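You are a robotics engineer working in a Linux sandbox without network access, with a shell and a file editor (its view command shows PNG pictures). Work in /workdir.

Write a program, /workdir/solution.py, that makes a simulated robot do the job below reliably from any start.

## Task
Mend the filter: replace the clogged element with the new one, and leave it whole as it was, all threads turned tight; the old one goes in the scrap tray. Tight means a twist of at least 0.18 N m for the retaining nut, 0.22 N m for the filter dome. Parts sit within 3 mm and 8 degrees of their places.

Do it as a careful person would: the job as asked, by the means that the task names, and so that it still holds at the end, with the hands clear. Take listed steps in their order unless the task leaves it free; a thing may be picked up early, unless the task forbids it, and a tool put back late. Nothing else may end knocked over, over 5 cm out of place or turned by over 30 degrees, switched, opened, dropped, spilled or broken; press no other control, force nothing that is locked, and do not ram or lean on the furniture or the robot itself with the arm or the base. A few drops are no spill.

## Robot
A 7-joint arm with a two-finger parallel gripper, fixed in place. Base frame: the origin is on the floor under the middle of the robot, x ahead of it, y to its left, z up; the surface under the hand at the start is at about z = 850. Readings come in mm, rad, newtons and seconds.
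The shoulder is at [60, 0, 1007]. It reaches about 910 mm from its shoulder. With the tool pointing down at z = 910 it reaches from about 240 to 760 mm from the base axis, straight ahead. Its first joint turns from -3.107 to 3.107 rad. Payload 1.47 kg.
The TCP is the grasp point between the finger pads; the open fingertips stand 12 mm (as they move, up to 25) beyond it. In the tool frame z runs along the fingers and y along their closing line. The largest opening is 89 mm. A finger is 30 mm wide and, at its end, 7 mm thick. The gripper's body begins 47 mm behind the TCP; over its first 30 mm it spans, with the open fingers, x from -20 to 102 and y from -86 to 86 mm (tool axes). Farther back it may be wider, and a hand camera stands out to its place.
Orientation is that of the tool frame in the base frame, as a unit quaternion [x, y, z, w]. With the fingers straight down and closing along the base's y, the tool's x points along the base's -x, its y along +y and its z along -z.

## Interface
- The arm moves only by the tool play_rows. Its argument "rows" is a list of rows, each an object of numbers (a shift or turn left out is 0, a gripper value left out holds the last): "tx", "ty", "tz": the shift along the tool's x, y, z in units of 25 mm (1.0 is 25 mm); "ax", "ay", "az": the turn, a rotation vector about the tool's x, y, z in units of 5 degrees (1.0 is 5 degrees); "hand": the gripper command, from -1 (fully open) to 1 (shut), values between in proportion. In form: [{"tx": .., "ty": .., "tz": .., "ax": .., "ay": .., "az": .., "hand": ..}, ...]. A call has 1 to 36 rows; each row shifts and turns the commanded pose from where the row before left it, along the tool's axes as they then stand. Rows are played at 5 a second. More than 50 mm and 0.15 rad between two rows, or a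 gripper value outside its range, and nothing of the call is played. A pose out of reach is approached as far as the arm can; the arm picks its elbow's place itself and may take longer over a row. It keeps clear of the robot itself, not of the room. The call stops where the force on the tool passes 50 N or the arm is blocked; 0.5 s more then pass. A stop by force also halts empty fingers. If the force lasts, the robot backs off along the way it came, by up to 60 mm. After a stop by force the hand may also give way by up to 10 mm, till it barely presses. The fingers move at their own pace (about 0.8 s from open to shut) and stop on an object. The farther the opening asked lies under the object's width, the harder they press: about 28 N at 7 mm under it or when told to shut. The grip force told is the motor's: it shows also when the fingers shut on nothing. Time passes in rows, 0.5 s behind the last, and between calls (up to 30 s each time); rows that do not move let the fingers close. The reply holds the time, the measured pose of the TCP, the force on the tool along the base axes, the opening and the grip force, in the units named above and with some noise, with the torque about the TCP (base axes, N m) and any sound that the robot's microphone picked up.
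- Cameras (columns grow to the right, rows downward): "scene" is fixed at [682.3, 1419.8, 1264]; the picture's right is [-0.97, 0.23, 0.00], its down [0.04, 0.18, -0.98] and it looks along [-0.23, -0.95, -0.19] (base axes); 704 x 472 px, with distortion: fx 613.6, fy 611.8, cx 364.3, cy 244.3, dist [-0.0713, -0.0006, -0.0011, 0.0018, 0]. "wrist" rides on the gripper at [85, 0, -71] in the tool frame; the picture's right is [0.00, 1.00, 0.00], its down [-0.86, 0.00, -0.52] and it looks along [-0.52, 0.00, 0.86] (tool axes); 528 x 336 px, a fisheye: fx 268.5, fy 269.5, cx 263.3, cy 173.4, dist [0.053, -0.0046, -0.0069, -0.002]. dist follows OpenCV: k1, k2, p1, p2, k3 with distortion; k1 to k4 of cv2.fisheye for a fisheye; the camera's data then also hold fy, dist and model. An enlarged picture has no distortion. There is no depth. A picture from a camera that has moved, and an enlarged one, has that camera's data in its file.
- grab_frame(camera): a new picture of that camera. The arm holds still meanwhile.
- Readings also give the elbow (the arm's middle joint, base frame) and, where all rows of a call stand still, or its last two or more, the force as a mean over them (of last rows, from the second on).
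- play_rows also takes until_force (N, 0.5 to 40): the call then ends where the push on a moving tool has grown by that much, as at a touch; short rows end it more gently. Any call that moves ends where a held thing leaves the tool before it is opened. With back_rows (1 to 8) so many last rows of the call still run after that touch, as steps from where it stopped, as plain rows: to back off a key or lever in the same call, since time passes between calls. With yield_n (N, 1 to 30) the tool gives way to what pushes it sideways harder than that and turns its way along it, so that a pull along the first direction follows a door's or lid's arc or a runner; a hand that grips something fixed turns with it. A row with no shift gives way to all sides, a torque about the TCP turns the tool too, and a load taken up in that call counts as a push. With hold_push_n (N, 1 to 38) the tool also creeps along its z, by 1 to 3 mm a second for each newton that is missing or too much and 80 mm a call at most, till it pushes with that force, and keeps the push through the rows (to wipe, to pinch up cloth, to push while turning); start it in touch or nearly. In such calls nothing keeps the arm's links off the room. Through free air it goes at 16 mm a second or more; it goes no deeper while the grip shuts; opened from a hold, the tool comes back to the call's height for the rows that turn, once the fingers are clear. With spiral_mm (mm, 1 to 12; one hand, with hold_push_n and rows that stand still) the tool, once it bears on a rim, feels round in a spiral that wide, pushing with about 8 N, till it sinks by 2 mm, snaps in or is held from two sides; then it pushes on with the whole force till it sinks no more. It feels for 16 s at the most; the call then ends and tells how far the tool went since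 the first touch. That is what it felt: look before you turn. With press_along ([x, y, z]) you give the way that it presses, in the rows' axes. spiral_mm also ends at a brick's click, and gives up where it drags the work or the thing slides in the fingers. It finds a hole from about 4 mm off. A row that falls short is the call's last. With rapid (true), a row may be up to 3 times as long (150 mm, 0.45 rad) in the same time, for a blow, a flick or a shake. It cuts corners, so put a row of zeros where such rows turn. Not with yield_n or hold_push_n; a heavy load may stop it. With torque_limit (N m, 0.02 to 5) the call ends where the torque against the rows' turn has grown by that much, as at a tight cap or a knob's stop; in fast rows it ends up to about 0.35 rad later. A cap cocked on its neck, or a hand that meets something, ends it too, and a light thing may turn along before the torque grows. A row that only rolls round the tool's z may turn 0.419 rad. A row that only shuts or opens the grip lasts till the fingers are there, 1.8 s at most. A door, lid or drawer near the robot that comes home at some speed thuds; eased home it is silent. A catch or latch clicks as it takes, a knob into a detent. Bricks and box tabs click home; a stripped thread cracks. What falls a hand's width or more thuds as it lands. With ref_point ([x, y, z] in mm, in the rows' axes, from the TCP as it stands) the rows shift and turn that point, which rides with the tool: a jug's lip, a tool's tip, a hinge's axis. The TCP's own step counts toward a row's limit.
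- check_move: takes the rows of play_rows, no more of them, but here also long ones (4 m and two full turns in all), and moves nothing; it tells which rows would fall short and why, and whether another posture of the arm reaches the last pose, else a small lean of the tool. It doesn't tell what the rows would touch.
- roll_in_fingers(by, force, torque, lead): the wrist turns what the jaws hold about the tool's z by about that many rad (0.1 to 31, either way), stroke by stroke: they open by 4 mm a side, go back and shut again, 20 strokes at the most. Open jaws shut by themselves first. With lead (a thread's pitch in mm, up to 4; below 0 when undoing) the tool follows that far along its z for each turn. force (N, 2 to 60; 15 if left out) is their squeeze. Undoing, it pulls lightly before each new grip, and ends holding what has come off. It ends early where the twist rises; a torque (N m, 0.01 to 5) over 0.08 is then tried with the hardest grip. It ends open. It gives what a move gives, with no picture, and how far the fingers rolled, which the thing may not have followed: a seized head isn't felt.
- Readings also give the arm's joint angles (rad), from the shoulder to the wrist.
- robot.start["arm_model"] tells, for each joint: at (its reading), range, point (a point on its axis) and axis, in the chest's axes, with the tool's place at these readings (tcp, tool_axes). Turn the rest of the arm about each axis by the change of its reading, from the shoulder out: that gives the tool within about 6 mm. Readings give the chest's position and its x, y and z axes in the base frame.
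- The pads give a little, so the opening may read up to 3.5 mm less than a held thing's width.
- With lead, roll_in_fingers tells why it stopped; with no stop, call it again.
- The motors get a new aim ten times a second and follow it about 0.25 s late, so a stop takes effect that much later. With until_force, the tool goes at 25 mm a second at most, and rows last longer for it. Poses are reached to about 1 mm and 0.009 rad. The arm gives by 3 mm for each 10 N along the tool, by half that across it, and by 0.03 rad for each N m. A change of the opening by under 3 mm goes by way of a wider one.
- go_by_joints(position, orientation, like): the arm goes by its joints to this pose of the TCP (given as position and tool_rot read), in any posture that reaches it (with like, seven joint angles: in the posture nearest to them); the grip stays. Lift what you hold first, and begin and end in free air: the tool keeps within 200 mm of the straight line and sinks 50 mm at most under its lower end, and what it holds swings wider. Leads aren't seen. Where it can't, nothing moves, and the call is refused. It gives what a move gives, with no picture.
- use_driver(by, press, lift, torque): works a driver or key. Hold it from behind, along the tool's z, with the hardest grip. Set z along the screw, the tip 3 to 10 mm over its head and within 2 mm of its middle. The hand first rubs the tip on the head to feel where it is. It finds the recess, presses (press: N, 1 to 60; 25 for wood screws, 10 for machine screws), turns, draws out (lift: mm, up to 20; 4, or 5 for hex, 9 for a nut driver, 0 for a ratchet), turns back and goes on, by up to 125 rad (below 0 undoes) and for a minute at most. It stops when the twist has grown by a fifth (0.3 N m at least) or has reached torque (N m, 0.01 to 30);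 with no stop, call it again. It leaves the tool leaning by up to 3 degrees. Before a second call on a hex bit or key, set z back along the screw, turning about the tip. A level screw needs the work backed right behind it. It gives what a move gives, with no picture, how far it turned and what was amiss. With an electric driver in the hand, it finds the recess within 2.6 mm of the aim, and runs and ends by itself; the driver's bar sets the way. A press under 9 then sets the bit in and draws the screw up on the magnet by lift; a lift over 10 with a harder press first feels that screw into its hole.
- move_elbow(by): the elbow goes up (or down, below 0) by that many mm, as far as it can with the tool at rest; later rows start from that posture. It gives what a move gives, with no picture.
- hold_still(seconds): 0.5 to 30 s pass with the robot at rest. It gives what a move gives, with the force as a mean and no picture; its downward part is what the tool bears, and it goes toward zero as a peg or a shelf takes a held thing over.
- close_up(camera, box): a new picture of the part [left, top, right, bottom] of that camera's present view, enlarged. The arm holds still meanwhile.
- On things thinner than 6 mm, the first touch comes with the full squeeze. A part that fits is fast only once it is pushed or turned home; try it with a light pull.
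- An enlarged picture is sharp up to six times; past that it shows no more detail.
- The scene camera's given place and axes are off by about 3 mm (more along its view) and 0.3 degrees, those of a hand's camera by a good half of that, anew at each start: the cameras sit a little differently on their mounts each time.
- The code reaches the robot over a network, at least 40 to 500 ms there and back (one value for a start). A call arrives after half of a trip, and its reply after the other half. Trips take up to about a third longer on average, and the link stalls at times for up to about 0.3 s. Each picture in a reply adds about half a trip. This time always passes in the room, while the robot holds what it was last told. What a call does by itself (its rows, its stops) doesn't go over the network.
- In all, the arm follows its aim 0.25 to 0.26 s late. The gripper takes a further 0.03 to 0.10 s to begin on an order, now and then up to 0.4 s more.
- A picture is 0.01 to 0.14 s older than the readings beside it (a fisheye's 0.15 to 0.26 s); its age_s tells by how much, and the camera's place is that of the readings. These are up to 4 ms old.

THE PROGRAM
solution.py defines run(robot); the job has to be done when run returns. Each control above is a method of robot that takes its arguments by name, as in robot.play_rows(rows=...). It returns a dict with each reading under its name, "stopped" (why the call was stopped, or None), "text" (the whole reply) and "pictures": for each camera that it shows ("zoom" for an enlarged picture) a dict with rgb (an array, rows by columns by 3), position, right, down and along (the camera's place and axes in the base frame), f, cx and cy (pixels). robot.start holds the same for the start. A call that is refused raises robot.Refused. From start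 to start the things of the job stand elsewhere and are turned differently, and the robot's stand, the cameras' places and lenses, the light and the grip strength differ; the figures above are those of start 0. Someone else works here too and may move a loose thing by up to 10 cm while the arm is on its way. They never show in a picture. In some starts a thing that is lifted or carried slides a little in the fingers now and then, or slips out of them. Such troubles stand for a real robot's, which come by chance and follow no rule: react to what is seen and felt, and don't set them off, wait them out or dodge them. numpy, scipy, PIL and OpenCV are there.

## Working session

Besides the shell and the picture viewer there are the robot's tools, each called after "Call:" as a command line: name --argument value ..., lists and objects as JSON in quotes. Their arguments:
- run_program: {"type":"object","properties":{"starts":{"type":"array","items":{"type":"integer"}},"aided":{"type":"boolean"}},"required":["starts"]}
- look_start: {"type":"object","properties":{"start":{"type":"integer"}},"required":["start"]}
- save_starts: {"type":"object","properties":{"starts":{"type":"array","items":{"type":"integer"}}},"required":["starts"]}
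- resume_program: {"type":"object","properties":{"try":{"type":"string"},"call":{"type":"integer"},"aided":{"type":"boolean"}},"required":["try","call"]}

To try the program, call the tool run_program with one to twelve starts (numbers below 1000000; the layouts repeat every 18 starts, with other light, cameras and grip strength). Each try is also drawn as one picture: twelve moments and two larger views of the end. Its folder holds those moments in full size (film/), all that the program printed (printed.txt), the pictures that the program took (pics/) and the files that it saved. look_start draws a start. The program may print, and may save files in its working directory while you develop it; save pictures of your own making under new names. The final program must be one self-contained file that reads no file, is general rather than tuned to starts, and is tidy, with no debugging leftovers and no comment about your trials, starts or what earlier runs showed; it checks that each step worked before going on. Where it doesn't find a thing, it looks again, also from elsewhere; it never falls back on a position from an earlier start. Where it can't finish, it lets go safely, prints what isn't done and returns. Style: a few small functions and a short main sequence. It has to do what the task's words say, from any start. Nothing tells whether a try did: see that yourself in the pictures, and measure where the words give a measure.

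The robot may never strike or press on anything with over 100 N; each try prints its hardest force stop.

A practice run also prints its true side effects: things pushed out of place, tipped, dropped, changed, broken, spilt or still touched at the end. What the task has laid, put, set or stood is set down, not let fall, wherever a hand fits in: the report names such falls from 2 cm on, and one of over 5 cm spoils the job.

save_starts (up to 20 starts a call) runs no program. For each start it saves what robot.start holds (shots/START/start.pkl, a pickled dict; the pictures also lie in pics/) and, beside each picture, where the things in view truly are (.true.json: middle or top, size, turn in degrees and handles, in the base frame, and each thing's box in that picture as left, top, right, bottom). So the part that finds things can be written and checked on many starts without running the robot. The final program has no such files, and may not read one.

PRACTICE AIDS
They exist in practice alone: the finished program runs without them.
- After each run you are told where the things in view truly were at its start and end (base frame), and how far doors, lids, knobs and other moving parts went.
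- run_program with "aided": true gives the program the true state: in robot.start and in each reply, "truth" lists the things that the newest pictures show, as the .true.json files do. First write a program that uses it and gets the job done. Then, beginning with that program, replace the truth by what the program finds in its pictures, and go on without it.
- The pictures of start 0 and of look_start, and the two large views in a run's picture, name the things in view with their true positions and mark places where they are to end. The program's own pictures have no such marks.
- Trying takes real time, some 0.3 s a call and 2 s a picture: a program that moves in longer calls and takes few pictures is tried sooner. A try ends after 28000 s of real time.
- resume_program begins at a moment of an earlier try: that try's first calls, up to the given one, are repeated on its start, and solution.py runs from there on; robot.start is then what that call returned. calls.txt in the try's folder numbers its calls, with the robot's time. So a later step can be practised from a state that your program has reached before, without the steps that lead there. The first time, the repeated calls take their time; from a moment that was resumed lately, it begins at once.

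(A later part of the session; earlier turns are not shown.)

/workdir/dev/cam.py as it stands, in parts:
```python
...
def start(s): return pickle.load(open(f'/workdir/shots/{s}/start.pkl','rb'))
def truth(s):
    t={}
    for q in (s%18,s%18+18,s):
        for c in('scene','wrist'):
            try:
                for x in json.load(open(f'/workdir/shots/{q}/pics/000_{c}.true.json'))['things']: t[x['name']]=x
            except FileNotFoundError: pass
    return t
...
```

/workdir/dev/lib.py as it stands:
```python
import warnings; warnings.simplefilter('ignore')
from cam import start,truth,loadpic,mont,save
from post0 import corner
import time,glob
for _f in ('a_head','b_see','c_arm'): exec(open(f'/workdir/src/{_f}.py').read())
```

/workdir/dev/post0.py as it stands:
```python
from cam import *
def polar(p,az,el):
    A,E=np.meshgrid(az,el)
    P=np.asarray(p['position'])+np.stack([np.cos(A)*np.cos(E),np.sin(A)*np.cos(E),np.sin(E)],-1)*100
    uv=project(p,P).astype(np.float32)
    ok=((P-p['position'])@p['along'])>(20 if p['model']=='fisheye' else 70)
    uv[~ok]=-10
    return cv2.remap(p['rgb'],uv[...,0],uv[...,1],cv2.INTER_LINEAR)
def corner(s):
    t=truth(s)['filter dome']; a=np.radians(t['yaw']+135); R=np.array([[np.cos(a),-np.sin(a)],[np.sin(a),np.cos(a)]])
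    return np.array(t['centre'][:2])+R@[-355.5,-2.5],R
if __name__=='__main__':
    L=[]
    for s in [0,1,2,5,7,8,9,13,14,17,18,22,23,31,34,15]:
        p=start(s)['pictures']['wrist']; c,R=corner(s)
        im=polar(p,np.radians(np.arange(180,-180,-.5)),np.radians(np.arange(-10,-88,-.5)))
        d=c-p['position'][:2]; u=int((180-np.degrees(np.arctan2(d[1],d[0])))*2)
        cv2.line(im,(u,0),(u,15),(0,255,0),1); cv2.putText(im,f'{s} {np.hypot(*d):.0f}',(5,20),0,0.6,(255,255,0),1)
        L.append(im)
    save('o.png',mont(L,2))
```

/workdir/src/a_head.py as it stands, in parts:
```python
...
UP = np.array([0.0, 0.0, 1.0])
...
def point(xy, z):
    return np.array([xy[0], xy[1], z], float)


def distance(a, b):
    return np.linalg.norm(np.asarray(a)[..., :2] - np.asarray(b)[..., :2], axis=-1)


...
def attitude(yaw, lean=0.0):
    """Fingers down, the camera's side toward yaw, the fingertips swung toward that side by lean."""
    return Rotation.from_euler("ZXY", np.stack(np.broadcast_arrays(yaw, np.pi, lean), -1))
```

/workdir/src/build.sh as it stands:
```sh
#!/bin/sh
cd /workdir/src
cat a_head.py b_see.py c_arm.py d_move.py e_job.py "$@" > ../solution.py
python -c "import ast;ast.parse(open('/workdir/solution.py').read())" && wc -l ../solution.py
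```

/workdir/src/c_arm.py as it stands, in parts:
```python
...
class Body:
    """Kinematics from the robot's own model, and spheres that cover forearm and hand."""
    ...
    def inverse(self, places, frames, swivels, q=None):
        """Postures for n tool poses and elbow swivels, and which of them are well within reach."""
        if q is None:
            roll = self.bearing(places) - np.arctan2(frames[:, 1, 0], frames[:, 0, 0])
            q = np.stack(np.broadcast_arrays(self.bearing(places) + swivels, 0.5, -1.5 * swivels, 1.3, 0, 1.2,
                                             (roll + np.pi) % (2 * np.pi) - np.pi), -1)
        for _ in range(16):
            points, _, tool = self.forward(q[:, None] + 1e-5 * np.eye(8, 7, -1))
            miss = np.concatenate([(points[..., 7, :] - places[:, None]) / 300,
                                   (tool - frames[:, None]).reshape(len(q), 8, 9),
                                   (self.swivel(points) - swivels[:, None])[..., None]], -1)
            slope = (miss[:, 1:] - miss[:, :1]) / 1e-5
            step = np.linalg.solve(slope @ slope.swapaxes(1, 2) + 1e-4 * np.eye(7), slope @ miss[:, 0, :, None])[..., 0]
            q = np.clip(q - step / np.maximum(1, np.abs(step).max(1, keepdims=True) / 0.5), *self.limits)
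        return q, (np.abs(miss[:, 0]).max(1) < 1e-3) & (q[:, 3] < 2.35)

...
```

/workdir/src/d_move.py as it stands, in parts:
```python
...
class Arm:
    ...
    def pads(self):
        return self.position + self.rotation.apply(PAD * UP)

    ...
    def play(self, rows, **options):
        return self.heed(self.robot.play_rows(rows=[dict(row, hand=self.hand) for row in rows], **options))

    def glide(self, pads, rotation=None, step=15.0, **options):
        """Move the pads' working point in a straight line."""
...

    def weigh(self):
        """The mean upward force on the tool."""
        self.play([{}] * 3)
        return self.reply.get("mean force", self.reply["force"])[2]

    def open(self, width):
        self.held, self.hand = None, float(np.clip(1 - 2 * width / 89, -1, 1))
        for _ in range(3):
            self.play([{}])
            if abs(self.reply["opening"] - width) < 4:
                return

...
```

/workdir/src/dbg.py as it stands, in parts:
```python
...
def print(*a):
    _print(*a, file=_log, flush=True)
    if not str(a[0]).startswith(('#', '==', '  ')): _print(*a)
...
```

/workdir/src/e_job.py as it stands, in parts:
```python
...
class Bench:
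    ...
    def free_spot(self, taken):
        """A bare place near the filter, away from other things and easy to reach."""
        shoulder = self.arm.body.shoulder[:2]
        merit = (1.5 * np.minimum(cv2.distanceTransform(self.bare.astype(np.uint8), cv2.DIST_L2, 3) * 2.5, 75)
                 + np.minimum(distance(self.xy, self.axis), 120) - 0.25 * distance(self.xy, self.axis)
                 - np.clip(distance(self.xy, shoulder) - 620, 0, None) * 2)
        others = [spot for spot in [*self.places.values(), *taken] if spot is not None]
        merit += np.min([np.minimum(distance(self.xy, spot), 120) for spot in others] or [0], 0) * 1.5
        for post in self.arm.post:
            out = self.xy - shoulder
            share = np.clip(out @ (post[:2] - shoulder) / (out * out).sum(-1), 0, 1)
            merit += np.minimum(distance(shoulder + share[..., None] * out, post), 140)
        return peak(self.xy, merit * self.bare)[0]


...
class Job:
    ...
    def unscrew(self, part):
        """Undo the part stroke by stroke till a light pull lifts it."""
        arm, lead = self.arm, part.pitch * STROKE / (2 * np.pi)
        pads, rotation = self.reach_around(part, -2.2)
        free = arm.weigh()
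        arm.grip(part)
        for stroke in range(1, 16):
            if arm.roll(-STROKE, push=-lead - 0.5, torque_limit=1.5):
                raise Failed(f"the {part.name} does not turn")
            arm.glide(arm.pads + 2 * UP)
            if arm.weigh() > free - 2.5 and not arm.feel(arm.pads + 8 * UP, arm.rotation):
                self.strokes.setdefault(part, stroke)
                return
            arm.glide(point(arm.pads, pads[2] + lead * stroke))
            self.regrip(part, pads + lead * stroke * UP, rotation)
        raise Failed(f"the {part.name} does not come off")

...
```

Call:
run_program --starts '[0,9,5]' --aided true

```text
start 0: the program ran to its end; ended at 136 s after 72 calls; force stops 0; side effects: vac dome is still touched; picture: runs/018_start0/film.png
truly, at the start (base frame, mm): new element middle [459.0, 417.0, 870.0], turned 35.0 degrees; retaining nut middle [495.0, 325.0, 943.0], turned -135.0 degrees; filter dome middle [495.0, 325.0, 922.0], turned -135.0 degrees; clogged element middle [495.0, 325.0, 916.0], turned -135.0 degrees; vac scrap top [414.0, 216.0, 854.0], turned -135.0 degrees
truly, at the end (base frame, mm): new element middle [459.0, 417.0, 870.0], turned 35.0 degrees; retaining nut middle [495.0, 325.0, 943.0], turned -135.0 degrees; filter dome middle [414.0, 510.0, 999.0], turned 167.0 degrees; clogged element middle [495.0, 325.0, 916.0], turned -135.0 degrees; scrap tray middle [414.0, 216.0, 864.0], turned -135.0 degrees; leaflet middle [622.0, 150.0, 983.0], turned -143.0 degrees
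 return put_away(part)
  File "solution.py", line 918, in g
    r = f(*a, **k)
  File "solution.py", line 660, in park
    rotation = self.hover(point(spot, BENCH), things=bench.things())
  File "solution.py", line 636, in hover
    rotation, q = self.arm.ways([point(foot, CARRY + self.hold), foot + self.hold * UP], [self.lean], **options)[0]
  File "solution.py", line 493, in ways
    raise Failed(f"no posture reaches {places[-1].round()}")
<run_path>.Failed: no posture reaches [374.  55. 890.]

start 9: the program ran to its end; ended at 283 s after 152 calls; force stops 0; side effects: vac nut is still touched; picture: runs/018_start9/film.png
truly, at the start (base frame, mm): new element middle [383.0, 485.0, 870.0], turned 68.0 degrees; retaining nut middle [424.0, 325.0, 943.0], turned -135.0 degrees; filter dome middle [424.0, 325.0, 922.0], turned -135.0 degrees; clogged element middle [424.0, 325.0, 916.0], turned -135.0 degrees; vac scrap top [302.0, 409.0, 854.0], turned 147.0 degrees; scrap tray middle [302.0, 409.0, 864.0], turned 147.0 degrees
truly, at the end (base frame, mm): new element middle [383.0, 485.0, 870.0], turned 68.0 degrees; retaining nut middle [424.0, 325.0, 970.0], turned 138.0 degrees; filter dome middle [499.0, 438.0, 888.0], turned -141.0 degrees; clogged element middle [424.0, 325.0, 916.0], turned -135.0 degrees; vac scrap top [302.0, 409.0, 854.0], turned 147.0 degrees; leaflet middle [524.0, 160.0, 983.0], turned -155.0 degrees; scrap tray middle [302.0, 409.0, 864.0], turned 147.0 degrees
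 return put_away(part)
  File "solution.py", line 918, in g
    r = f(*a, **k)
  File "solution.py", line 660, in park
    rotation = self.hover(point(spot, BENCH), things=bench.things())
  File "solution.py", line 636, in hover
    rotation, q = self.arm.ways([point(foot, CARRY + self.hold), foot + self.hold * UP], [self.lean], **options)[0]
  File "solution.py", line 493, in ways
    raise Failed(f"no posture reaches {places[-1].round()}")
<run_path>.Failed: no posture reaches [291. 245. 860.]

start 5: the program ran to its end; ended at 285 s after 149 calls; force stops 0; side effects: vac nut is still touched; picture: runs/018_start5/film.png
truly, at the start (base frame, mm): new element middle [244.0, 415.0, 870.0], turned 132.0 degrees; retaining nut middle [424.0, 325.0, 943.0], turned -135.0 degrees; filter dome middle [424.0, 325.0, 922.0], turned -135.0 degrees; clogged element middle [424.0, 325.0, 916.0], turned -135.0 degrees; vac scrap top [327.0, 350.0, 854.0], turned 135.0 degrees; leaflet middle [574.0, 227.0, 983.0], turned -134.0 degrees
truly, at the end (base frame, mm): new element middle [244.0, 415.0, 870.0], turned 132.0 degrees; retaining nut middle [424.0, 326.0, 969.0], turned 138.0 degrees; filter dome middle [424.0, 458.0, 888.0], turned -133.0 degrees; clogged element middle [424.0, 325.0, 916.0], turned -135.0 degrees; vac scrap top [327.0, 350.0, 854.0], turned 135.0 degrees; scrap tray middle [327.0, 350.0, 864.0], turned 135.0 degrees; leaflet middle [574.0, 227.0, 983.0], turned -134.0 degrees
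 return put_away(part)
  File "solution.py", line 918, in g
    r = f(*a, **k)
  File "solution.py", line 660, in park
    rotation = self.hover(point(spot, BENCH), things=bench.things())
  File "solution.py", line 636, in hover
    rotation, q = self.arm.ways([point(foot, CARRY + self.hold), foot + self.hold * UP], [self.lean], **options)[0]
  File "solution.py", line 493, in ways
    raise Failed(f"no posture reaches {places[-1].round()}")
<run_path>.Failed: no posture reaches [329. 198. 860.]
```

```bash
cd /workdir/runs; cut -c1-210 018_start5/log.txt | sed -n '45,230p'
```

```text
#26 go_b0  t51.5 [424.4, 325.7, 1075.7] y85 l[-3  0] F[0.3, -0.7, -0.9] T-0.02 o88.7 g0.2 j7 -0.75 sw -0.01 room 161 
#27 grab_frame
#28 go_b0  t54.5 [424.1, 325.7, 1076.3] y-1 l[0 4] F[-0.6, 0.3, 0.4] T-0.04 o88.7 g0.2 j7 0.75 sw -0.01 room 161 
#29 grab_frame
#30 go_b0  t57.4 [424.1, 325.9, 1076.3] y-84 l[6 0] F[0.5, -1.3, 0.1] T-0.01 o88.7 g0.1 j7 2.21 sw -0.01 room 161 
#31 grab_frame
  -> fit_tray [326.17 349.97]
  -> survey {'new element': array([246.67, 415.97])}
== unscrew filter dome
#32 play1  t59.8 [424.1, 325.9, 1076.3] y-84 l[3 0] F[-0.05, -0.06, 0.07] T0.0 o70.3 g0.1 j7 2.21 sw -0.01 room 161 
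#33 go_b0  t61.0 [424.2, 326.1, 1003.1] y-84 l[ 1 -1] F[-0.5, 0.1, -0.1] T-0.01 o70.3 g0.0 j7 2.21 sw -0.01 room 161 
#34 play17 {'until_force': 4} t65.1 [423.9, 326.1, 940.7] y-84 l[ 0 -3] F[-0.5, 0.1, 0.0] T-0.03 o70.3 g0.1 j7 2.22 sw -0.02 room 163 
#35 play3  t66.5 [423.9, 326.2, 940.9] y-84 l[ 0 -3] F[-0.1, 0.1, -0.02] T0.01 o70.3 g0.1 j7 2.22 sw -0.02 room 163 
#36 play1  t68.4 [424.1, 326.2, 941.1] y-84 l[ 1 -1] F[0.35, 0.22, 0.24] T0.03 o53.1 g27.4 j7 2.22 sw -0.02 room 163 
#37 play14 {'torque_limit': 1.5} t71.9 [424.8, 325.5, 942.7] y-174 l[-2 -2] F[0.6, -3.4, 0.9] T-0.04 o53.1 g27.8 j7 -2.48 sw -0.04 room 168 
#38 play2  t73.0 [424.8, 325.5, 942.7] y-174 l[-2 -2] F[1.9, -1.5, -2.9] T-0.03 o53.1 g27.5 j7 -2.48 sw -0.04 room 168 
#39 play3  t74.5 [424.8, 325.5, 942.7] y-174 l[-2 -2] F[1.69, -2.12, -4.06] T-0.07 o53.1 g27.6 j7 -2.48 sw -0.04 room 168 
#40 play2  t75.6 [424.8, 325.5, 942.7] y-174 l[ 0 -2] F[2.3, -0.8, -3.3] T-0.07 o53.1 g27.6 j7 -2.48 sw -0.04 room 168 
#41 play1  t76.8 [423.9, 326.4, 943.2] y-174 l[-2 -2] F[0.51, -0.12, -0.63] T-0.01 o66.1 g0.1 j7 -2.48 sw -0.04 room 168 
#42 play13  t80.1 [423.9, 325.9, 943.7] y-84 l[4 4] F[0.5, -0.6, 0.2] T0.01 o66.1 g0.0 j7 2.21 sw -0.02 room 163 
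#43 play2  t81.3 [424.1, 326.1, 940.6] y-84 l[-7 -2] F[-0.5, -0.6, 1.3] T0.0 o66.1 g0.1 j7 2.22 sw -0.02 room 165 
#44 play1  t83.1 [424.2, 326.2, 941.0] y-84 l[-4 -2] F[-0.13, -0.11, 0.01] T0.0 o53.0 g28.0 j7 2.22 sw -0.02 room 165 
#45 play14 {'torque_limit': 1.5} t86.7 [424.9, 325.5, 942.7] y-174 l[0 4] F[-0.2, -3.6, -3.4] T-0.07 o53.0 g27.7 j7 -2.48 sw -0.04 room 169 
#46 play2  t87.8 [424.9, 325.5, 942.7] y-174 l[-2  4] F[2.3, -0.2, -6.8] T-0.01 o53.0 g27.0 j7 -2.48 sw -0.04 room 169 
#47 play3  t89.2 [424.9, 325.5, 942.7] y-174 l[-2  4] F[2.57, -0.13, -7.48] T0.03 o53.0 g27.5 j7 -2.48 sw -0.04 room 169 
#48 play2  t90.4 [424.9, 325.5, 942.7] y-174 l[-2  4] F[2.3, 0.5, -7.4] T0.01 o53.0 g27.5 j7 -2.48 sw -0.04 room 169 
#49 play1  t92.3 [425.0, 325.5, 942.8] y-174 l[-2  6] F[-0.21, -0.29, -0.36] T-0.01 o66.0 g0.1 j7 -2.49 sw -0.04 room 169 
#50 play13  t95.7 [424.7, 326.4, 945.6] y-85 l[-5 -6] F[0.2, -1.0, -0.7] T0.0 o66.0 g0.2 j7 2.23 sw -0.02 room 165 
#51 play2  t96.9 [424.5, 325.2, 943.0] y-84 l[-4  4] F[-1.0, 0.2, 0.2] T0.02 o66.0 g0.1 j7 2.21 sw -0.02 room 165 
#52 play1  t98.7 [424.2, 325.5, 943.4] y-84 l[3 3] F[-0.03, -0.18, 0.16] T0.0 o52.7 g27.8 j7 2.21 sw -0.02 room 164 
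#53 play14 {'torque_limit': 1.5} t102.2 [424.4, 325.4, 944.8] y-174 l[-2 -2] F[2.7, 0.4, -0.3] T-0.05 o52.7 g27.3 j7 -2.49 sw -0.04 room 169 
#54 play2  t103.4 [424.4, 325.4, 944.8] y-174 l[-2 -2] F[3.2, 1.0, -4.4] T0.0 o52.7 g27.3 j7 -2.49 sw -0.04 room 169 
#55 play3  t104.8 [424.3, 325.4, 944.8] y-174 l[-2 -2] F[3.94, 1.25, -4.28] T-0.02 o52.7 g27.5 j7 -2.49 sw -0.04 room 169 
#56 play2  t105.9 [424.3, 325.4, 944.8] y-174 l[-2 -2] F[4.0, 0.8, -5.0] T-0.01 o52.7 g26.9 j7 -2.49 sw -0.04 room 169 
#57 play1  t107.5 [424.4, 325.5, 944.9] y-174 l[-2 -2] F[-0.07, 0.03, -0.19] T-0.02 o66.0 g0.0 j7 -2.49 sw -0.04 room 169 
#58 play13  t110.8 [424.2, 325.6, 947.1] y-84 l[5 6] F[-0.5, -0.8, -0.2] T-0.02 o66.0 g0.0 j7 2.22 sw -0.02 room 165 
#59 play2  t112.0 [423.1, 326.2, 944.1] y-84 l[-7 -2] F[0.5, 0.5, 0.4] T-0.03 o66.0 g0.0 j7 2.22 sw -0.02 room 165 
#60 play2  t113.1 [424.2, 325.6, 944.2] y-84 l[ 3 -3] F[-0.4, 0.1, -0.5] T0.02 o66.0 g0.1 j7 2.23 sw -0.02 room 165 
#61 play1  t115.0 [424.1, 325.6, 944.3] y-84 l[ 0 -3] F[-0.09, -0.19, 0.03] T0.0 o53.0 g27.2 j7 2.22 sw -0.02 room 165 
#62 play14 {'torque_limit': 1.5} t118.5 [424.9, 325.8, 946.4] y-174 l[-2 -2] F[-0.6, -0.5, -0.6] T0.03 o53.0 g27.1 j7 -2.48 sw -0.05 room 169 
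#63 play2  t119.7 [425.0, 325.8, 948.1] y-174 l[0 0] F[0.1, -0.5, -0.1] T0.01 o53.0 g27.0 j7 -2.48 sw -0.04 room 169 
#64 play3  t121.0 [424.9, 325.7, 947.9] y-174 l[ 0 -2] F[0.12, 0.06, -0.43] T-0.02 o53.0 g26.8 j7 -2.48 sw -0.04 room 169 
#65 play5 {'until_force': 4} t122.8 [424.9, 326.0, 956.6] y-174 l[ 0 -2] F[-0.3, 0.2, 0.2] T0.01 o53.0 g26.8 j7 -2.48 sw -0.04 room 168 
      TRUTH filter dome [425.0, 326.0, 939.0] tilt 0
  -> unscrew filter dome None
#66 play17 {'until_force': 4} t126.9 [424.4, 326.2, 1017.2] y-174 l[ 0 -2] F[-0.1, 0.4, -0.6] T0.0 o53.0 g27.3 j7 -2.50 sw -0.02 room 164 
      TRUTH filter dome [424.0, 326.0, 1000.0] tilt 0
== park filter dome
== free_spot
  -> free_spot [424.17 458.47]
#67 go_b0  t128.8 [424.5, 458.3, 1017.4] y-174 l[2 2] F[-0.3, 0.1, -0.8] T0.02 o53.0 g27.1 j7 -2.35 sw -0.02 room 124 
      TRUTH filter dome [424.0, 458.0, 1000.0] tilt 0
#68 grab_frame
== set_down filter dome
#69 play21 {'until_force': 4} t134.2 [423.8, 458.2, 921.3] y-173 l[-2 -4] F[-0.4, -0.1, -1.3] T0.02 o53.0 g27.1 j7 -2.34 sw -0.03 room 126 
      TRUTH filter dome [423.0, 458.0, 903.0] tilt 0
#70 play13 {'until_force': 4} t137.2 [424.4, 458.8, 905.9] y-173 l[ 0 -2] F[0.0, 0.5, 1.2] T-0.01 o53.0 g26.5 j7 -2.34 sw -0.03 room 127 stopped in row 12: the force on the tool changed by as much as was asked;
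      TRUTH filter dome [424.0, 459.0, 888.0] tilt 0
#71 play5 {'until_force': 4} t138.6 [424.2, 457.9, 905.9] y-173 l[ 2 -2] F[0.4, -0.7, 0.4] T-0.02 o53.0 g27.0 j7 -2.34 sw -0.03 room 127 stopped in row 3: the force on the tool changed by as much as was asked; 
#72 play1  t139.8 [424.2, 458.0, 905.9] y-174 l[ 2 -2] F[0.26, 0.2, 0.12] T-0.01 o70.5 g0.0 j7 -2.33 sw -0.03 room 127 
#73 play8  t142.1 [423.6, 458.2, 957.1] y-174 l[2 0] F[-1.2, -0.3, -0.1] T0.03 o70.5 g0.0 j7 -2.33 sw -0.03 room 127 
#74 play5  t143.9 [424.2, 457.8, 1003.3] y-174 l[2 0] F[0.6, -0.4, 0.2] T0.01 o70.5 g0.0 j7 -2.33 sw -0.04 room 127 
  -> set_down filter dome True
  -> park filter dome None
== unscrew retaining nut
#75 play1  t145.2 [424.2, 457.8, 1003.1] y-174 l[ 2 -2] F[-0.26, 0.17, -0.02] T0.01 o46.0 g0.0 j7 -2.33 sw -0.04 room 127 
#76 go_b0  t151.2 [424.2, 326.1, 1003.0] y-84 l[6 3] F[0.7, -0.4, -0.6] T-0.02 o46.0 g0.0 j7 2.20 sw 0.00 room 159 
#77 play12 {'until_force': 4} t154.4 [423.5, 326.4, 962.0] y-84 l[-7 -5] F[-1.4, -0.1, 0.6] T0.0 o46.0 g0.0 j7 2.20 sw 0.01 room 158 
#78 play2  t155.6 [424.5, 326.1, 962.4] y-84 l[4 2] F[0.1, -0.1, -0.3] T-0.01 o46.0 g0.0 j7 2.19 sw 0.01 room 159 
#79 play3  t156.9 [424.5, 326.0, 962.4] y-84 l[4 2] F[-0.27, -0.02, 0.05] T0.0 o46.0 g0.1 j7 2.19 sw 0.01 room 159 
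#80 play1  t158.3 [424.2, 326.0, 962.5] y-84 l[4 2] F[-0.45, -0.14, 0.26] T0.03 o30.8 g27.8 j7 2.19 sw 0.01 room 159 
#81 play14 {'torque_limit': 1.5} t161.8 [424.9, 325.5, 962.9] y-174 l[ 0 -2] F[-0.3, -0.5, 0.8] T0.0 o30.8 g27.8 j7 -2.51 sw -0.01 room 162 
#82 play2  t163.0 [424.9, 325.5, 962.9] y-174 l[ 0 -2] F[1.0, 1.2, -4.8] T-0.03 o30.8 g28.2 j7 -2.51 sw -0.01 room 162 
#83 play3  t164.3 [424.9, 325.5, 962.9] y-174 l[ 0 -2] F[0.23, 0.46, -5.48] T-0.04 o30.8 g28.4 j7 -2.51 sw -0.01 room 162 
#84 play2  t165.5 [424.9, 325.5, 963.0] y-174 l[ 0 -2] F[1.1, 0.5, -6.6] T-0.07 o30.8 g27.3 j7 -2.51 sw -0.01 room 162 
#85 play1  t167.5 [425.0, 325.5, 963.1] y-174 l[ 0 -2] F[-0.39, -0.05, -0.31] T0.02 o41.5 g0.0 j7 -2.51 sw -0.01 room 162 
#86 play13  t170.8 [424.4, 325.3, 965.2] y-84 l[-3  0] F[0.3, -0.3, -0.5] T0.01 o41.5 g0.1 j7 2.20 sw -0.00 room 161 
#87 play2  t172.0 [424.6, 326.3, 963.1] y-84 l[-3  0] F[-0.2, -0.2, -0.7] T0.01 o41.5 g0.1 j7 2.20 sw -0.00 room 160 
#88 play1  t173.3 [424.1, 326.2, 963.3] y-84 l[-3  0] F[-1.11, -0.24, 0.6] T0.02 o30.8 g28.0 j7 2.20 sw -0.00 room 160 
#89 play14 {'torque_limit': 1.5} t176.9 [425.0, 325.4, 964.3] y-174 l[2 0] F[1.0, -3.8, -0.3] T-0.01 o30.8 g27.7 j7 -2.50 sw -0.02 room 164 
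#90 play2  t178.1 [425.0, 325.4, 964.3] y-174 l[ 2 -2] F[2.8, -1.5, -2.5] T-0.01 o30.8 g27.6 j7 -2.50 sw -0.02 room 164 
#91 play3  t179.4 [425.0, 325.4, 964.3] y-174 l[ 0 -2] F[1.97, -2.09, -3.56] T0.01 o30.8 g27.6 j7 -2.50 sw -0.02 room 163 
#92 play2  t180.6 [425.0, 325.4, 964.3] y-174 l[0 0] F[0.8, -0.7, -2.5] T0.0 o30.8 g28.1 j7 -2.50 sw -0.02 room 164 
#93 play1  t181.8 [424.5, 326.5, 965.5] y-174 l[2 0] F[0.14, -0.11, -0.27] T0.0 o41.4 g0.0 j7 -2.50 sw -0.02 room 163 
#94 play13  t185.1 [424.4, 326.2, 965.5] y-84 l[8 3] F[0.5, 0.6, -0.9] T0.01 o41.4 g0.1 j7 2.21 sw -0.01 room 162 
#95 play2  t186.2 [424.3, 325.9, 963.0] y-84 l[-4 -2] F[-0.9, 0.2, -0.3] T0.0 o41.4 g0.0 j7 2.21 sw -0.01 room 162 
#96 play1  t187.4 [424.3, 325.9, 963.2] y-84 l[-1 -1] F[0.05, 0.18, 0.44] T-0.03 o30.7 g28.2 j7 2.21 sw -0.01 room 162 
#97 play14 {'torque_limit': 1.5} t190.9 [424.7, 325.4, 964.0] y-174 l[0 0] F[2.3, -1.6, -1.2] T-0.05 o30.7 g27.6 j7 -2.49 sw -0.02 room 165 
#98 play2  t192.1 [424.7, 325.4, 964.0] y-174 l[0 2] F[4.2, -0.4, -4.4] T0.02 o30.7 g27.3 j7 -2.49 sw -0.02 room 165 
#99 play3  t193.5 [424.7, 325.4, 964.0] y-174 l[0 2] F[3.61, -0.21, -3.97] T-0.01 o30.7 g27.6 j7 -2.49 sw -0.02 room 165 
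#100 play2  t194.6 [424.7, 325.4, 964.0] y-174 l[0 2] F[5.0, 0.5, -6.3] T-0.05 o30.7 g27.7 j7 -2.49 sw -0.02 room 165 
#101 play1  t196.2 [424.7, 325.5, 964.0] y-174 l[0 2] F[0.22, -0.34, -0.15] T0.01 o41.6 g0.1 j7 -2.49 sw -0.02 room 165 
#102 play13  t199.5 [424.1, 326.1, 966.4] y-84 l[-7  1] F[0.1, 0.0, -0.9] T-0.01 o41.6 g0.1 j7 2.21 sw -0.02 room 163 
#103 play2  t200.7 [424.1, 326.1, 964.6] y-84 l[ 1 -1] F[0.6, -0.1, 0.4] T-0.02 o41.6 g0.0 j7 2.21 sw -0.01 room 162 
#104 play1  t202.0 [424.2, 326.1, 964.8] y-84 l[ 1 -1] F[0.24, 0.08, -0.06] T0.02 o30.4 g27.7 j7 2.21 sw -0.01 room 162 
#105 play14 {'torque_limit': 1.5} t205.6 [424.7, 325.4, 965.5] y-174 l[4 2] F[1.5, -0.4, -3.5] T0.0 o30.4 g27.2 j7 -2.50 sw -0.03 room 165 
#106 play2  t206.7 [424.7, 325.3, 965.5] y-174 l[4 4] F[3.2, -0.2, -4.6] T-0.01 o30.4 g27.9 j7 -2.50 sw -0.03 room 165 
#107 play3  t208.1 [424.7, 325.3, 965.5] y-174 l[4 4] F[3.54, -0.15, -5.16] T0.03 o30.4 g27.9 j7 -2.50 sw -0.03 room 165 
#108 play2  t209.2 [424.7, 325.3, 965.5] y-174 l[4 4] F[3.5, -0.2, -4.6] T0.04 o30.4 g27.8 j7 -2.50 sw -0.03 room 165 
#109 play1  t210.8 [424.7, 325.4, 965.7] y-174 l[4 4] F[0.15, -0.44, -0.1] T-0.02 o41.7 g0.0 j7 -2.50 sw -0.03 room 165 
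#110 play13  t214.1 [424.6, 326.1, 967.5] y-84 l[ 3 -3] F[0.1, -0.7, -1.1] T0.0 o41.7 g0.1 j7 2.22 sw -0.02 room 163 
#111 play2  t215.5 [423.6, 326.4, 964.7] y-84 l[ 3 -3] F[0.0, 0.3, -0.1] T-0.01 o41.7 g0.0 j7 2.22 sw -0.02 room 163 
#112 play1  t216.6 [424.1, 326.2, 964.7] y-84 l[-3  0] F[0.97, 0.02, -0.35] T-0.03 o30.9 g27.9 j7 2.21 sw -0.02 room 163 
#113 play14 {'torque_limit': 1.5} t220.2 [424.9, 325.6, 965.4] y-174 l[4 2] F[3.3, -1.5, -4.4] T0.0 o30.9 g27.4 j7 -2.49 sw -0.03 room 165 
#114 play2  t221.3 [424.9, 325.6, 965.4] y-174 l[2 0] F[4.4, -1.1, -5.2] T0.01 o30.9 g28.1 j7 -2.49 sw -0.03 room 166 
#115 play3  t222.7 [424.9, 325.6, 965.4] y-174 l[4 2] F[3.37, -0.13, -4.82] T-0.04 o30.9 g28.1 j7 -2.50 sw -0.03 room 165 
#116 play2  t223.8 [424.9, 325.6, 965.4] y-174 l[2 4] F[4.3, 1.8, -7.2] T-0.02 o30.9 g27.6 j7 -2.50 sw -0.03 room 165 
#117 play1  t225.4 [424.9, 325.7, 965.6] y-174 l[4 4] F[-0.03, -0.24, -0.53] T0.04 o41.7 g0.0 j7 -2.50 sw -0.03 room 165 
#118 play13  t228.8 [423.7, 325.6, 968.1] y-85 l[ 1 -1] F[0.5, -0.7, 0.1] T-0.01 o41.7 g0.0 j7 2.22 sw -0.02 room 163 
#119 play2  t229.9 [424.4, 326.0, 965.5] y-84 l[ 0 -3] F[-0.1, -1.2, 0.5] T-0.01 o41.7 g0.0 j7 2.21 sw -0.02 room 163 
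#120 play1  t231.3 [424.3, 326.0, 965.5] y-84 l[ 0 -3] F[-0.1, -0.2, 0.1] T-0.01 o30.9 g27.1 j7 2.21 sw -0.02 room 164 
#121 play14 {'torque_limit': 1.5} t234.8 [424.6, 325.3, 966.3] y-174 l[2 2] F[3.2, -0.6, -2.8] T-0.05 o30.9 g27.6 j7 -2.49 sw -0.03 room 166 
#122 play2  t236.0 [424.6, 325.3, 966.3] y-174 l[2 0] F[2.8, 0.5, -5.3] T-0.02 o30.9 g27.7 j7 -2.49 sw -0.03 room 166 
#123 play3  t237.3 [424.6, 325.3, 966.3] y-174 l[2 0] F[3.28, -0.08, -4.87] T-0.05 o30.9 g28.0 j7 -2.49 sw -0.03 room 166 
#124 play2  t238.5 [424.6, 325.3, 966.3] y-174 l[2 0] F[4.2, 0.0, -5.9] T-0.02 o30.9 g27.7 j7 -2.49 sw -0.03 room 166 
#125 play1  t240.1 [424.6, 325.4, 966.4] y-174 l[2 0] F[0.22, -0.36, -0.23] T-0.02 o41.7 g0.2 j7 -2.49 sw -0.03 room 166 
#126 play13  t243.4 [424.1, 326.3, 968.9] y-84 l[1 1] F[0.6, 0.7, -0.2] T-0.01 o41.7 g0.1 j7 2.22 sw -0.02 room 163 
#127 play2  t244.6 [424.1, 325.2, 966.2] y-84 l[1 1] F[-0.3, 0.1, 0.2] T-0.02 o41.7 g0.1 j7 2.22 sw -0.02 room 164 
#128 play1  t245.8 [424.1, 326.2, 966.7] y-84 l[-1  1] F[0.27, 0.53, 0.26] T0.03 o30.9 g27.1 j7 2.21 sw -0.02 room 164 
#129 play14 {'torque_limit': 1.5} t249.3 [425.0, 325.5, 967.5] y-174 l[2 0] F[1.8, -1.0, -1.7] T-0.02 o30.9 g27.7 j7 -2.49 sw -0.03 room 166 
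#130 play2  t250.5 [425.0, 325.4, 967.5] y-174 l[2 0] F[2.7, 0.8, -5.2] T0.01 o30.7 g27.8 j7 -2.49 sw -0.03 room 167 
#131 play3  t251.8 [425.0, 325.4, 967.5] y-174 l[2 0] F[4.27, 0.24, -5.1] T-0.01 o30.7 g28.2 j7 -2.49 sw -0.03 room 166 
#132 play2  t253.0 [425.0, 325.5, 967.6] y-174 l[ 2 -2] F[4.3, 0.6, -4.5] T-0.01 o30.7 g27.9 j7 -2.49 sw -0.03 room 166 
#133 play1  t254.6 [425.0, 325.5, 967.7] y-174 l[2 0] F[-0.33, -0.25, -0.19] T0.0 o41.5 g0.1 j7 -2.49 sw -0.03 room 167 
#134 play13  t257.9 [424.2, 325.8, 970.1] y-84 l[-3  0] F[-0.5, 0.3, -0.5] T0.04 o41.5 g0.0 j7 2.22 sw -0.02 room 164 
#135 play2  t259.1 [424.1, 325.8, 966.4] y-84 l[-3  0] F[0.1, -1.1, 0.3] T-0.01 o41.5 g0.1 j7 2.21 sw -0.02 room 164 
#136 play1  t260.4 [424.2, 325.8, 966.7] y-84 l[-4  1] F[0.3, 0.13, -0.03] T-0.01 o30.6 g28.0 j7 2.21 sw -0.02 room 164 
#137 play14 {'torque_limit': 1.5} t264.0 [424.4, 325.1, 967.5] y-174 l[0 4] F[1.0, 0.4, -2.5] T0.02 o30.6 g28.2 j7 -2.50 sw -0.03 room 167 
#138 play2  t265.1 [424.4, 325.1, 967.5] y-174 l[0 2] F[1.0, 0.8, -7.3] T0.01 o30.6 g27.8 j7 -2.50 sw -0.03 room 166 
#139 play3  t266.5 [424.4, 325.1, 967.5] y-174 l[0 2] F[0.53, 0.29, -8.53] T0.03 o30.6 g28.3 j7 -2.50 sw -0.03 room 166 
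#140 play2  t267.6 [424.4, 325.1, 967.5] y-174 l[0 2] F[0.0, 0.9, -8.9] T0.01 o30.6 g27.3 j7 -2.49 sw -0.03 room 166 
#141 play1  t269.6 [424.5, 325.2, 967.6] y-174 l[0 2] F[-0.27, -0.61, -0.65] T0.0 o41.9 g0.1 j7 -2.49 sw -0.03 room 166 
#142 play13  t273.0 [424.5, 326.1, 970.7] y-84 l[-3  3] F[-0.1, 0.2, 1.5] T0.02 o41.9 g0.2 j7 2.21 sw -0.02 room 164 
#143 play2  t274.1 [424.2, 325.9, 968.0] y-84 l[ 0 -3] F[-0.2, 0.4, 0.2] T-0.01 o41.9 g0.1 j7 2.22 sw -0.02 room 164 
#144 play1  t275.5 [424.0, 325.8, 967.6] y-84 l[ 1 -1] F[0.41, 0.36, 0.2] T0.06 o30.2 g28.2 j7 2.22 sw -0.02 room 164 
#145 play14 {'torque_limit': 1.5} t279.0 [424.2, 325.8, 969.1] y-174 l[ 2 -4] F[1.7, -1.2, 0.4] T-0.04 o30.2 g27.8 j7 -2.48 sw -0.03 room 165 
#146 play2  t280.2 [424.2, 325.8, 971.1] y-174 l[ 2 -4] F[-0.2, 0.3, 0.2] T0.02 o30.2 g28.1 j7 -2.48 sw -0.03 room 165 
#147 play3  t281.5 [424.3, 325.7, 971.1] y-174 l[ 2 -4] F[0.02, 0.1, -0.3] T-0.02 o30.2 g27.8 j7 -2.48 sw -0.03 room 166 
#148 play5 {'until_force': 4} t283.3 [424.2, 325.8, 979.4] y-174 l[ 2 -4] F[-0.2, 0.0, -0.7] T0.0 o30.2 g27.8 j7 -2.48 sw -0.03 room 165 
      TRUTH retaining nut [424.0, 326.0, 961.0] tilt 0
  -> unscrew retaining nut None
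#149 play4 {'until_force': 4} t284.8 [423.9, 325.9, 987.6] y-174 l[ 2 -4] F[0.4, 0.2, 0.4] T0.03 o30.2 g27.8 j7 -2.49 sw -0.03 room 164 
== park retaining nut
== free_spot
  -> free_spot [329.17 198.47]
 return put_away(part)
  File "solution.py", line 918, in g
    r = f(*a, **k)
  File "solution.py", line 660, in park
    rotation = self.hover(point(spot, BENCH), things=bench.things())
  File "solution.py", line 636, in hover
    rotation, q = self.arm.ways([point(foot, CARRY + self.hold), foot + self.hold * UP], [self.lean], **options)[0]
  File "solution.py", line 493, in ways
    raise Failed(f"no posture reaches {places[-1].round()}")
<run_path>.Failed: no posture reaches [329. 198. 860.]
```

View /workdir/runs/018_start5/film.png

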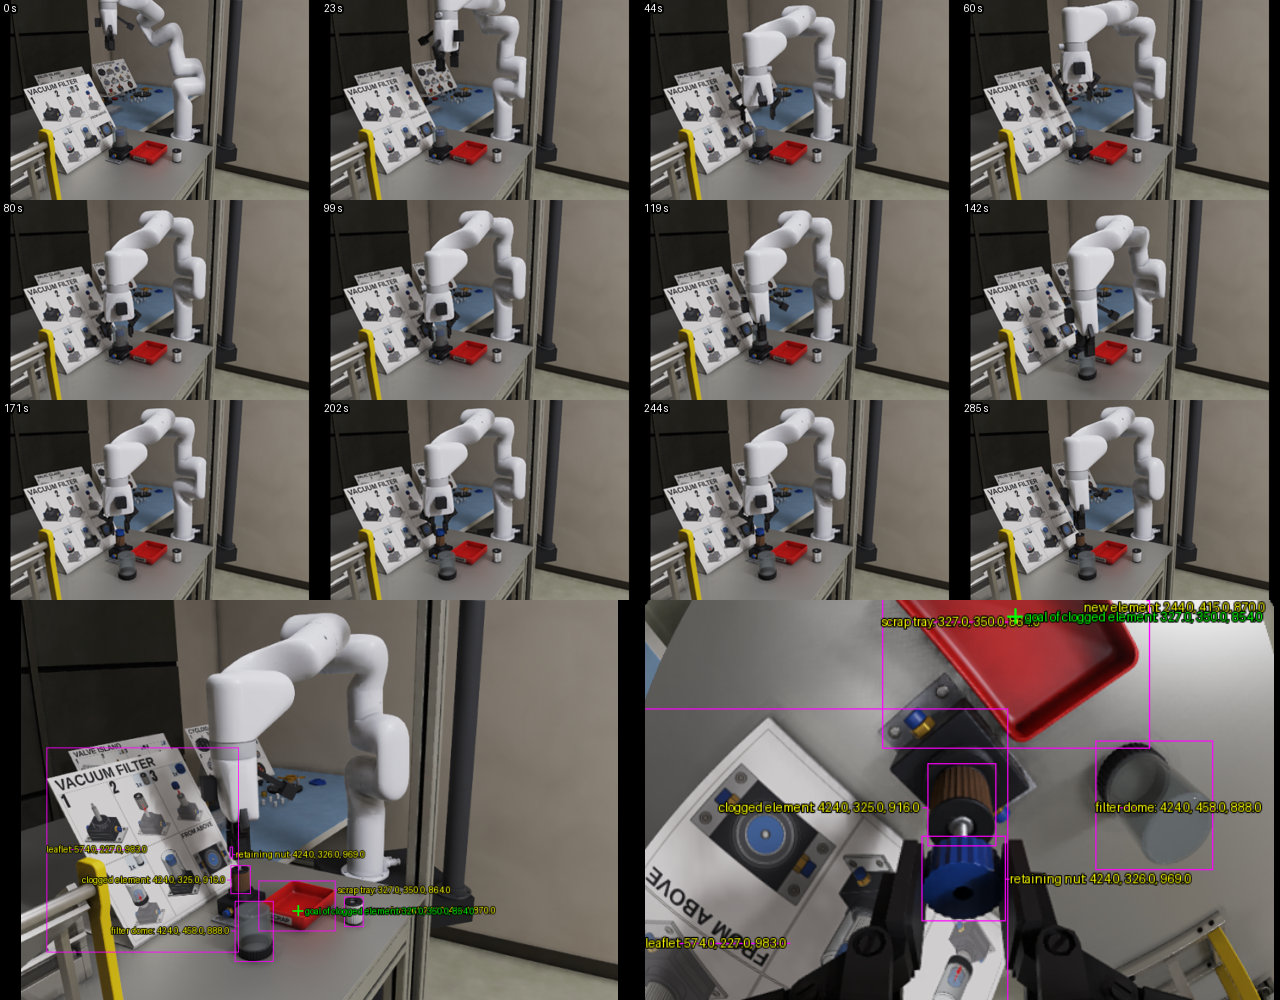

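```bash
cd /workdir/dev; python - <<'E'
from lib import *
b=Body(start(0)); print(b.limits)
for z in (876,890,990):
  for r in (200,240,280,320,360,400):
    P=np.array([[60+r*0.8,r*0.6,z]]); R=attitude(np.array([0.64+1.0])).as_matrix()
    q,ok=b.inverse(P,R,np.array([0.0])); print(z,r,q.round(2),ok)
print(sorted(int(distance(np.array(truth(s)['new element']['centre']),b.shoulder)) for s in range(18)))
E
```

```text
[[-2.9932434 -1.9840884 -2.9932434 -0.0513128 -2.9932434 -1.6248988
  -2.9932434]
 [ 2.9932434  2.0183002  2.9932434  3.095869   2.9932434  3.0445562
   2.9932434]]
876 200 [[ 0.64 -0.99 -0.    3.04 -0.    1.09 -1.  ]] [False]
876 240 [[ 0.64 -0.75 -0.    2.93 -0.    0.95 -1.  ]] [False]
876 280 [[ 0.64 -0.55 -0.    2.82 -0.    0.87 -1.  ]] [False]
876 320 [[ 0.64 -0.38 -0.    2.7  -0.    0.82 -1.  ]] [False]
876 360 [[ 0.64 -0.23 -0.    2.57 -0.    0.81 -1.  ]] [False]
876 400 [[ 0.64 -0.1  -0.    2.44 -0.    0.81 -1.  ]] [False]
890 200 [[ 0.64 -1.01 -0.    3.01 -0.    1.15 -1.  ]] [False]
890 240 [[ 0.64 -0.78 -0.    2.91 -0.    1.01 -1.  ]] [False]
890 280 [[ 0.64 -0.58 -0.    2.8  -0.    0.93 -1.  ]] [False]
890 320 [[ 0.64 -0.41 -0.    2.68 -0.    0.88 -1.  ]] [False]
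890 360 [[ 0.64 -0.26 -0.    2.55 -0.    0.85 -1.  ]] [False]
890 400 [[ 0.64 -0.13 -0.    2.42 -0.    0.85 -1.  ]] [False]
990 200 [[ 0.64 -1.04 -0.    2.73 -0.    1.45 -1.  ]] [False]
990 240 [[ 0.64 -0.86 -0.    2.66 -0.    1.34 -1.  ]] [False]
990 280 [[ 0.64 -0.69 -0.    2.57 -0.    1.26 -1.  ]] [False]
990 320 [[ 0.64 -0.53 -0.    2.47 -0.    1.21 -1.  ]] [False]
990 360 [[ 0.64 -0.39 -0.    2.36 -0.    1.17 -1.  ]] [False]
990 400 [[ 0.64 -0.25 -0.    2.23 -0.    1.16 -1.  ]] [ True]
[419, 453, 501, 529, 558, 577, 582, 607, 624, 646, 675, 684, 694, 699, 704, 704, 711, 726]
```

```bash
cd /workdir/src; cat > ed.py <<'E'
def sub(f,a,b):
    s=open(f).read(); assert s.count(a)==1,(f,a,s.count(a)); open(f,'w').write(s.replace(a,b))
def block(f,start,end,new):
    s=open(f).read(); i=s.index(start); j=s.index(end,i+1) if end else len(s); open(f,'w').write(s[:i]+new+s[j:])
E
python - <<'E'
from ed import *
sub('c_arm.py','(q[:, 3] < 2.35)','(q[:, 3] < 2.85)')
block('e_job.py','        merit = (1.5 * np.minimum(cv2','        others =','''        merit = (1.5 * np.minimum(cv2.distanceTransform(self.bare.astype(np.uint8), cv2.DIST_L2, 3) * 2.5, 70)
                 - np.abs(distance(self.xy, self.axis) - 120) - 2 * np.clip(np.abs(distance(self.xy, shoulder) - 500) - 120, 0, None))
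''')
sub('e_job.py','distance(self.xy, spot), 120) for','distance(self.xy, spot), 110) for')
block('d_move.py','    def weigh(self):','    def open(','''    def weigh(self, lift=0.0):
        """The mean upward force on the tool, after raising it by so much."""
        self.play([{"tz": -lift / 25}] + [{}] * 4)
        return self.reply.get("mean force", self.reply["force"])[2]

''')
sub('e_job.py','''            arm.glide(arm.pads + 2 * UP)
            if arm.weigh() > free - 2.5 and''','''            if arm.weigh(lift=2.0) > free - 2.5 and''')
sub('e_job.py','''            arm.glide(point(arm.pads, pads[2] + lead * stroke))
''','')
E
./build.sh dbg.py
```

```text
944 ../solution.py
```

Call:
run_program --starts '[0,9,5]' --aided true

```text
start 0: the program ran to its end; ended at 129 s after 68 calls; force stops 0; side effects: vac dome is still touched; picture: runs/019_start0/film.png
truly, at the start (base frame, mm): new element middle [459.0, 417.0, 870.0], turned 35.0 degrees; retaining nut middle [495.0, 325.0, 943.0], turned -135.0 degrees; filter dome middle [495.0, 325.0, 922.0], turned -135.0 degrees; clogged element middle [495.0, 325.0, 916.0], turned -135.0 degrees; vac scrap top [414.0, 216.0, 854.0], turned -135.0 degrees
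truly, at the end (base frame, mm): new element middle [459.0, 417.0, 870.0], turned 35.0 degrees; retaining nut middle [495.0, 325.0, 943.0], turned -135.0 degrees; filter dome middle [567.0, 420.0, 1000.0], turned -163.0 degrees; clogged element middle [495.0, 325.0, 916.0], turned -135.0 degrees; vac scrap top [414.0, 216.0, 854.0], turned -135.0 degrees; leaflet middle [622.0, 150.0, 983.0], turned -143.0 degrees; scrap tray middle [414.0, 216.0, 864.0], turned -135.0 degrees
Traceback (most recent call last):
  File "solution.py", line 942, in run
    _run(_Spy(robot))
  File "solution.py", line 856, in run
    job.remove(DOME, job.park)
  File "solution.py", line 823, in remove
    return put_away(part)
  File "solution.py", line 915, in g
    r = f(*a, **k)
  File "solution.py", line 666, in park
    raise Failed(f"there is no place for the {part.name}")
<run_path>.Failed: there is no place for the filter dome

start 9: the program ran to its end; ended at 754 s after 381 calls; force stops 0; side effects: none; picture: runs/019_start9/film.png
truly, at the start (base frame, mm): new element middle [383.0, 485.0, 870.0], turned 68.0 degrees; retaining nut middle [424.0, 325.0, 943.0], turned -135.0 degrees; filter dome middle [424.0, 325.0, 922.0], turned -135.0 degrees; clogged element middle [424.0, 325.0, 916.0], turned -135.0 degrees; vac scrap top [302.0, 409.0, 854.0], turned 147.0 degrees; scrap tray middle [302.0, 409.0, 864.0], turned 147.0 degrees
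truly, at the end (base frame, mm): new element middle [424.0, 326.0, 916.0], turned 53.0 degrees; retaining nut middle [424.0, 325.0, 943.0], turned 13.0 degrees; filter dome middle [525.0, 406.0, 888.0], turned -144.0 degrees; clogged element middle [305.0, 412.0, 874.0], turned -117.0 degrees; vac scrap top [302.0, 409.0, 854.0], turned 147.0 degrees; scrap tray middle [302.0, 409.0, 864.0], turned 147.0 degrees; leaflet middle [524.0, 160.0, 983.0], turned -155.0 degrees
the retaining nut slipped out
the fingers missed the filter dome
the fingers missed the filter dome
the fingers missed the filter dome
the fingers missed the filter dome
the fingers missed the filter dome
the fingers missed the filter dome
the fingers missed the filter dome
Traceback (most recent call last):
  File "solution.py", line 942, in run
    _run(_Spy(robot))
  File "solution.py", line 861, in run
    job.install(part)
  File "solution.py", line 850, in install
    raise Failed(f"the {part.name} does not go on")
<run_path>.Failed: the filter dome does not go on

start 5: the program ran to its end; ended at 149 s after 74 calls; force stops 0; side effects: vac dome is still touched; picture: runs/019_start5/film.png
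truly, at the start (base frame, mm): new element middle [244.0, 415.0, 870.0], turned 132.0 degrees; retaining nut middle [424.0, 325.0, 943.0], turned -135.0 degrees; filter dome middle [424.0, 325.0, 922.0], turned -135.0 degrees; clogged element middle [424.0, 325.0, 916.0], turned -135.0 degrees; vac scrap top [327.0, 350.0, 854.0], turned 135.0 degrees; leaflet middle [574.0, 227.0, 983.0], turned -134.0 degrees
truly, at the end (base frame, mm): new element middle [244.0, 415.0, 870.0], turned 132.0 degrees; retaining nut middle [424.0, 325.0, 943.0], turned -135.0 degrees; filter dome middle [323.0, 497.0, 995.0], turned 169.0 degrees; clogged element middle [424.0, 325.0, 916.0], turned -135.0 degrees; vac scrap top [327.0, 350.0, 854.0], turned 135.0 degrees; scrap tray middle [327.0, 350.0, 864.0], turned 135.0 degrees; leaflet middle [574.0, 227.0, 983.0], turned -134.0 degrees
Traceback (most recent call last):
  File "solution.py", line 942, in run
    _run(_Spy(robot))
  File "solution.py", line 856, in run
    job.remove(DOME, job.park)
  File "solution.py", line 823, in remove
    return put_away(part)
  File "solution.py", line 915, in g
    r = f(*a, **k)
  File "solution.py", line 666, in park
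    raise Failed(f"there is no place for the {part.name}")
<run_path>.Failed: there is no place for the filter dome
```

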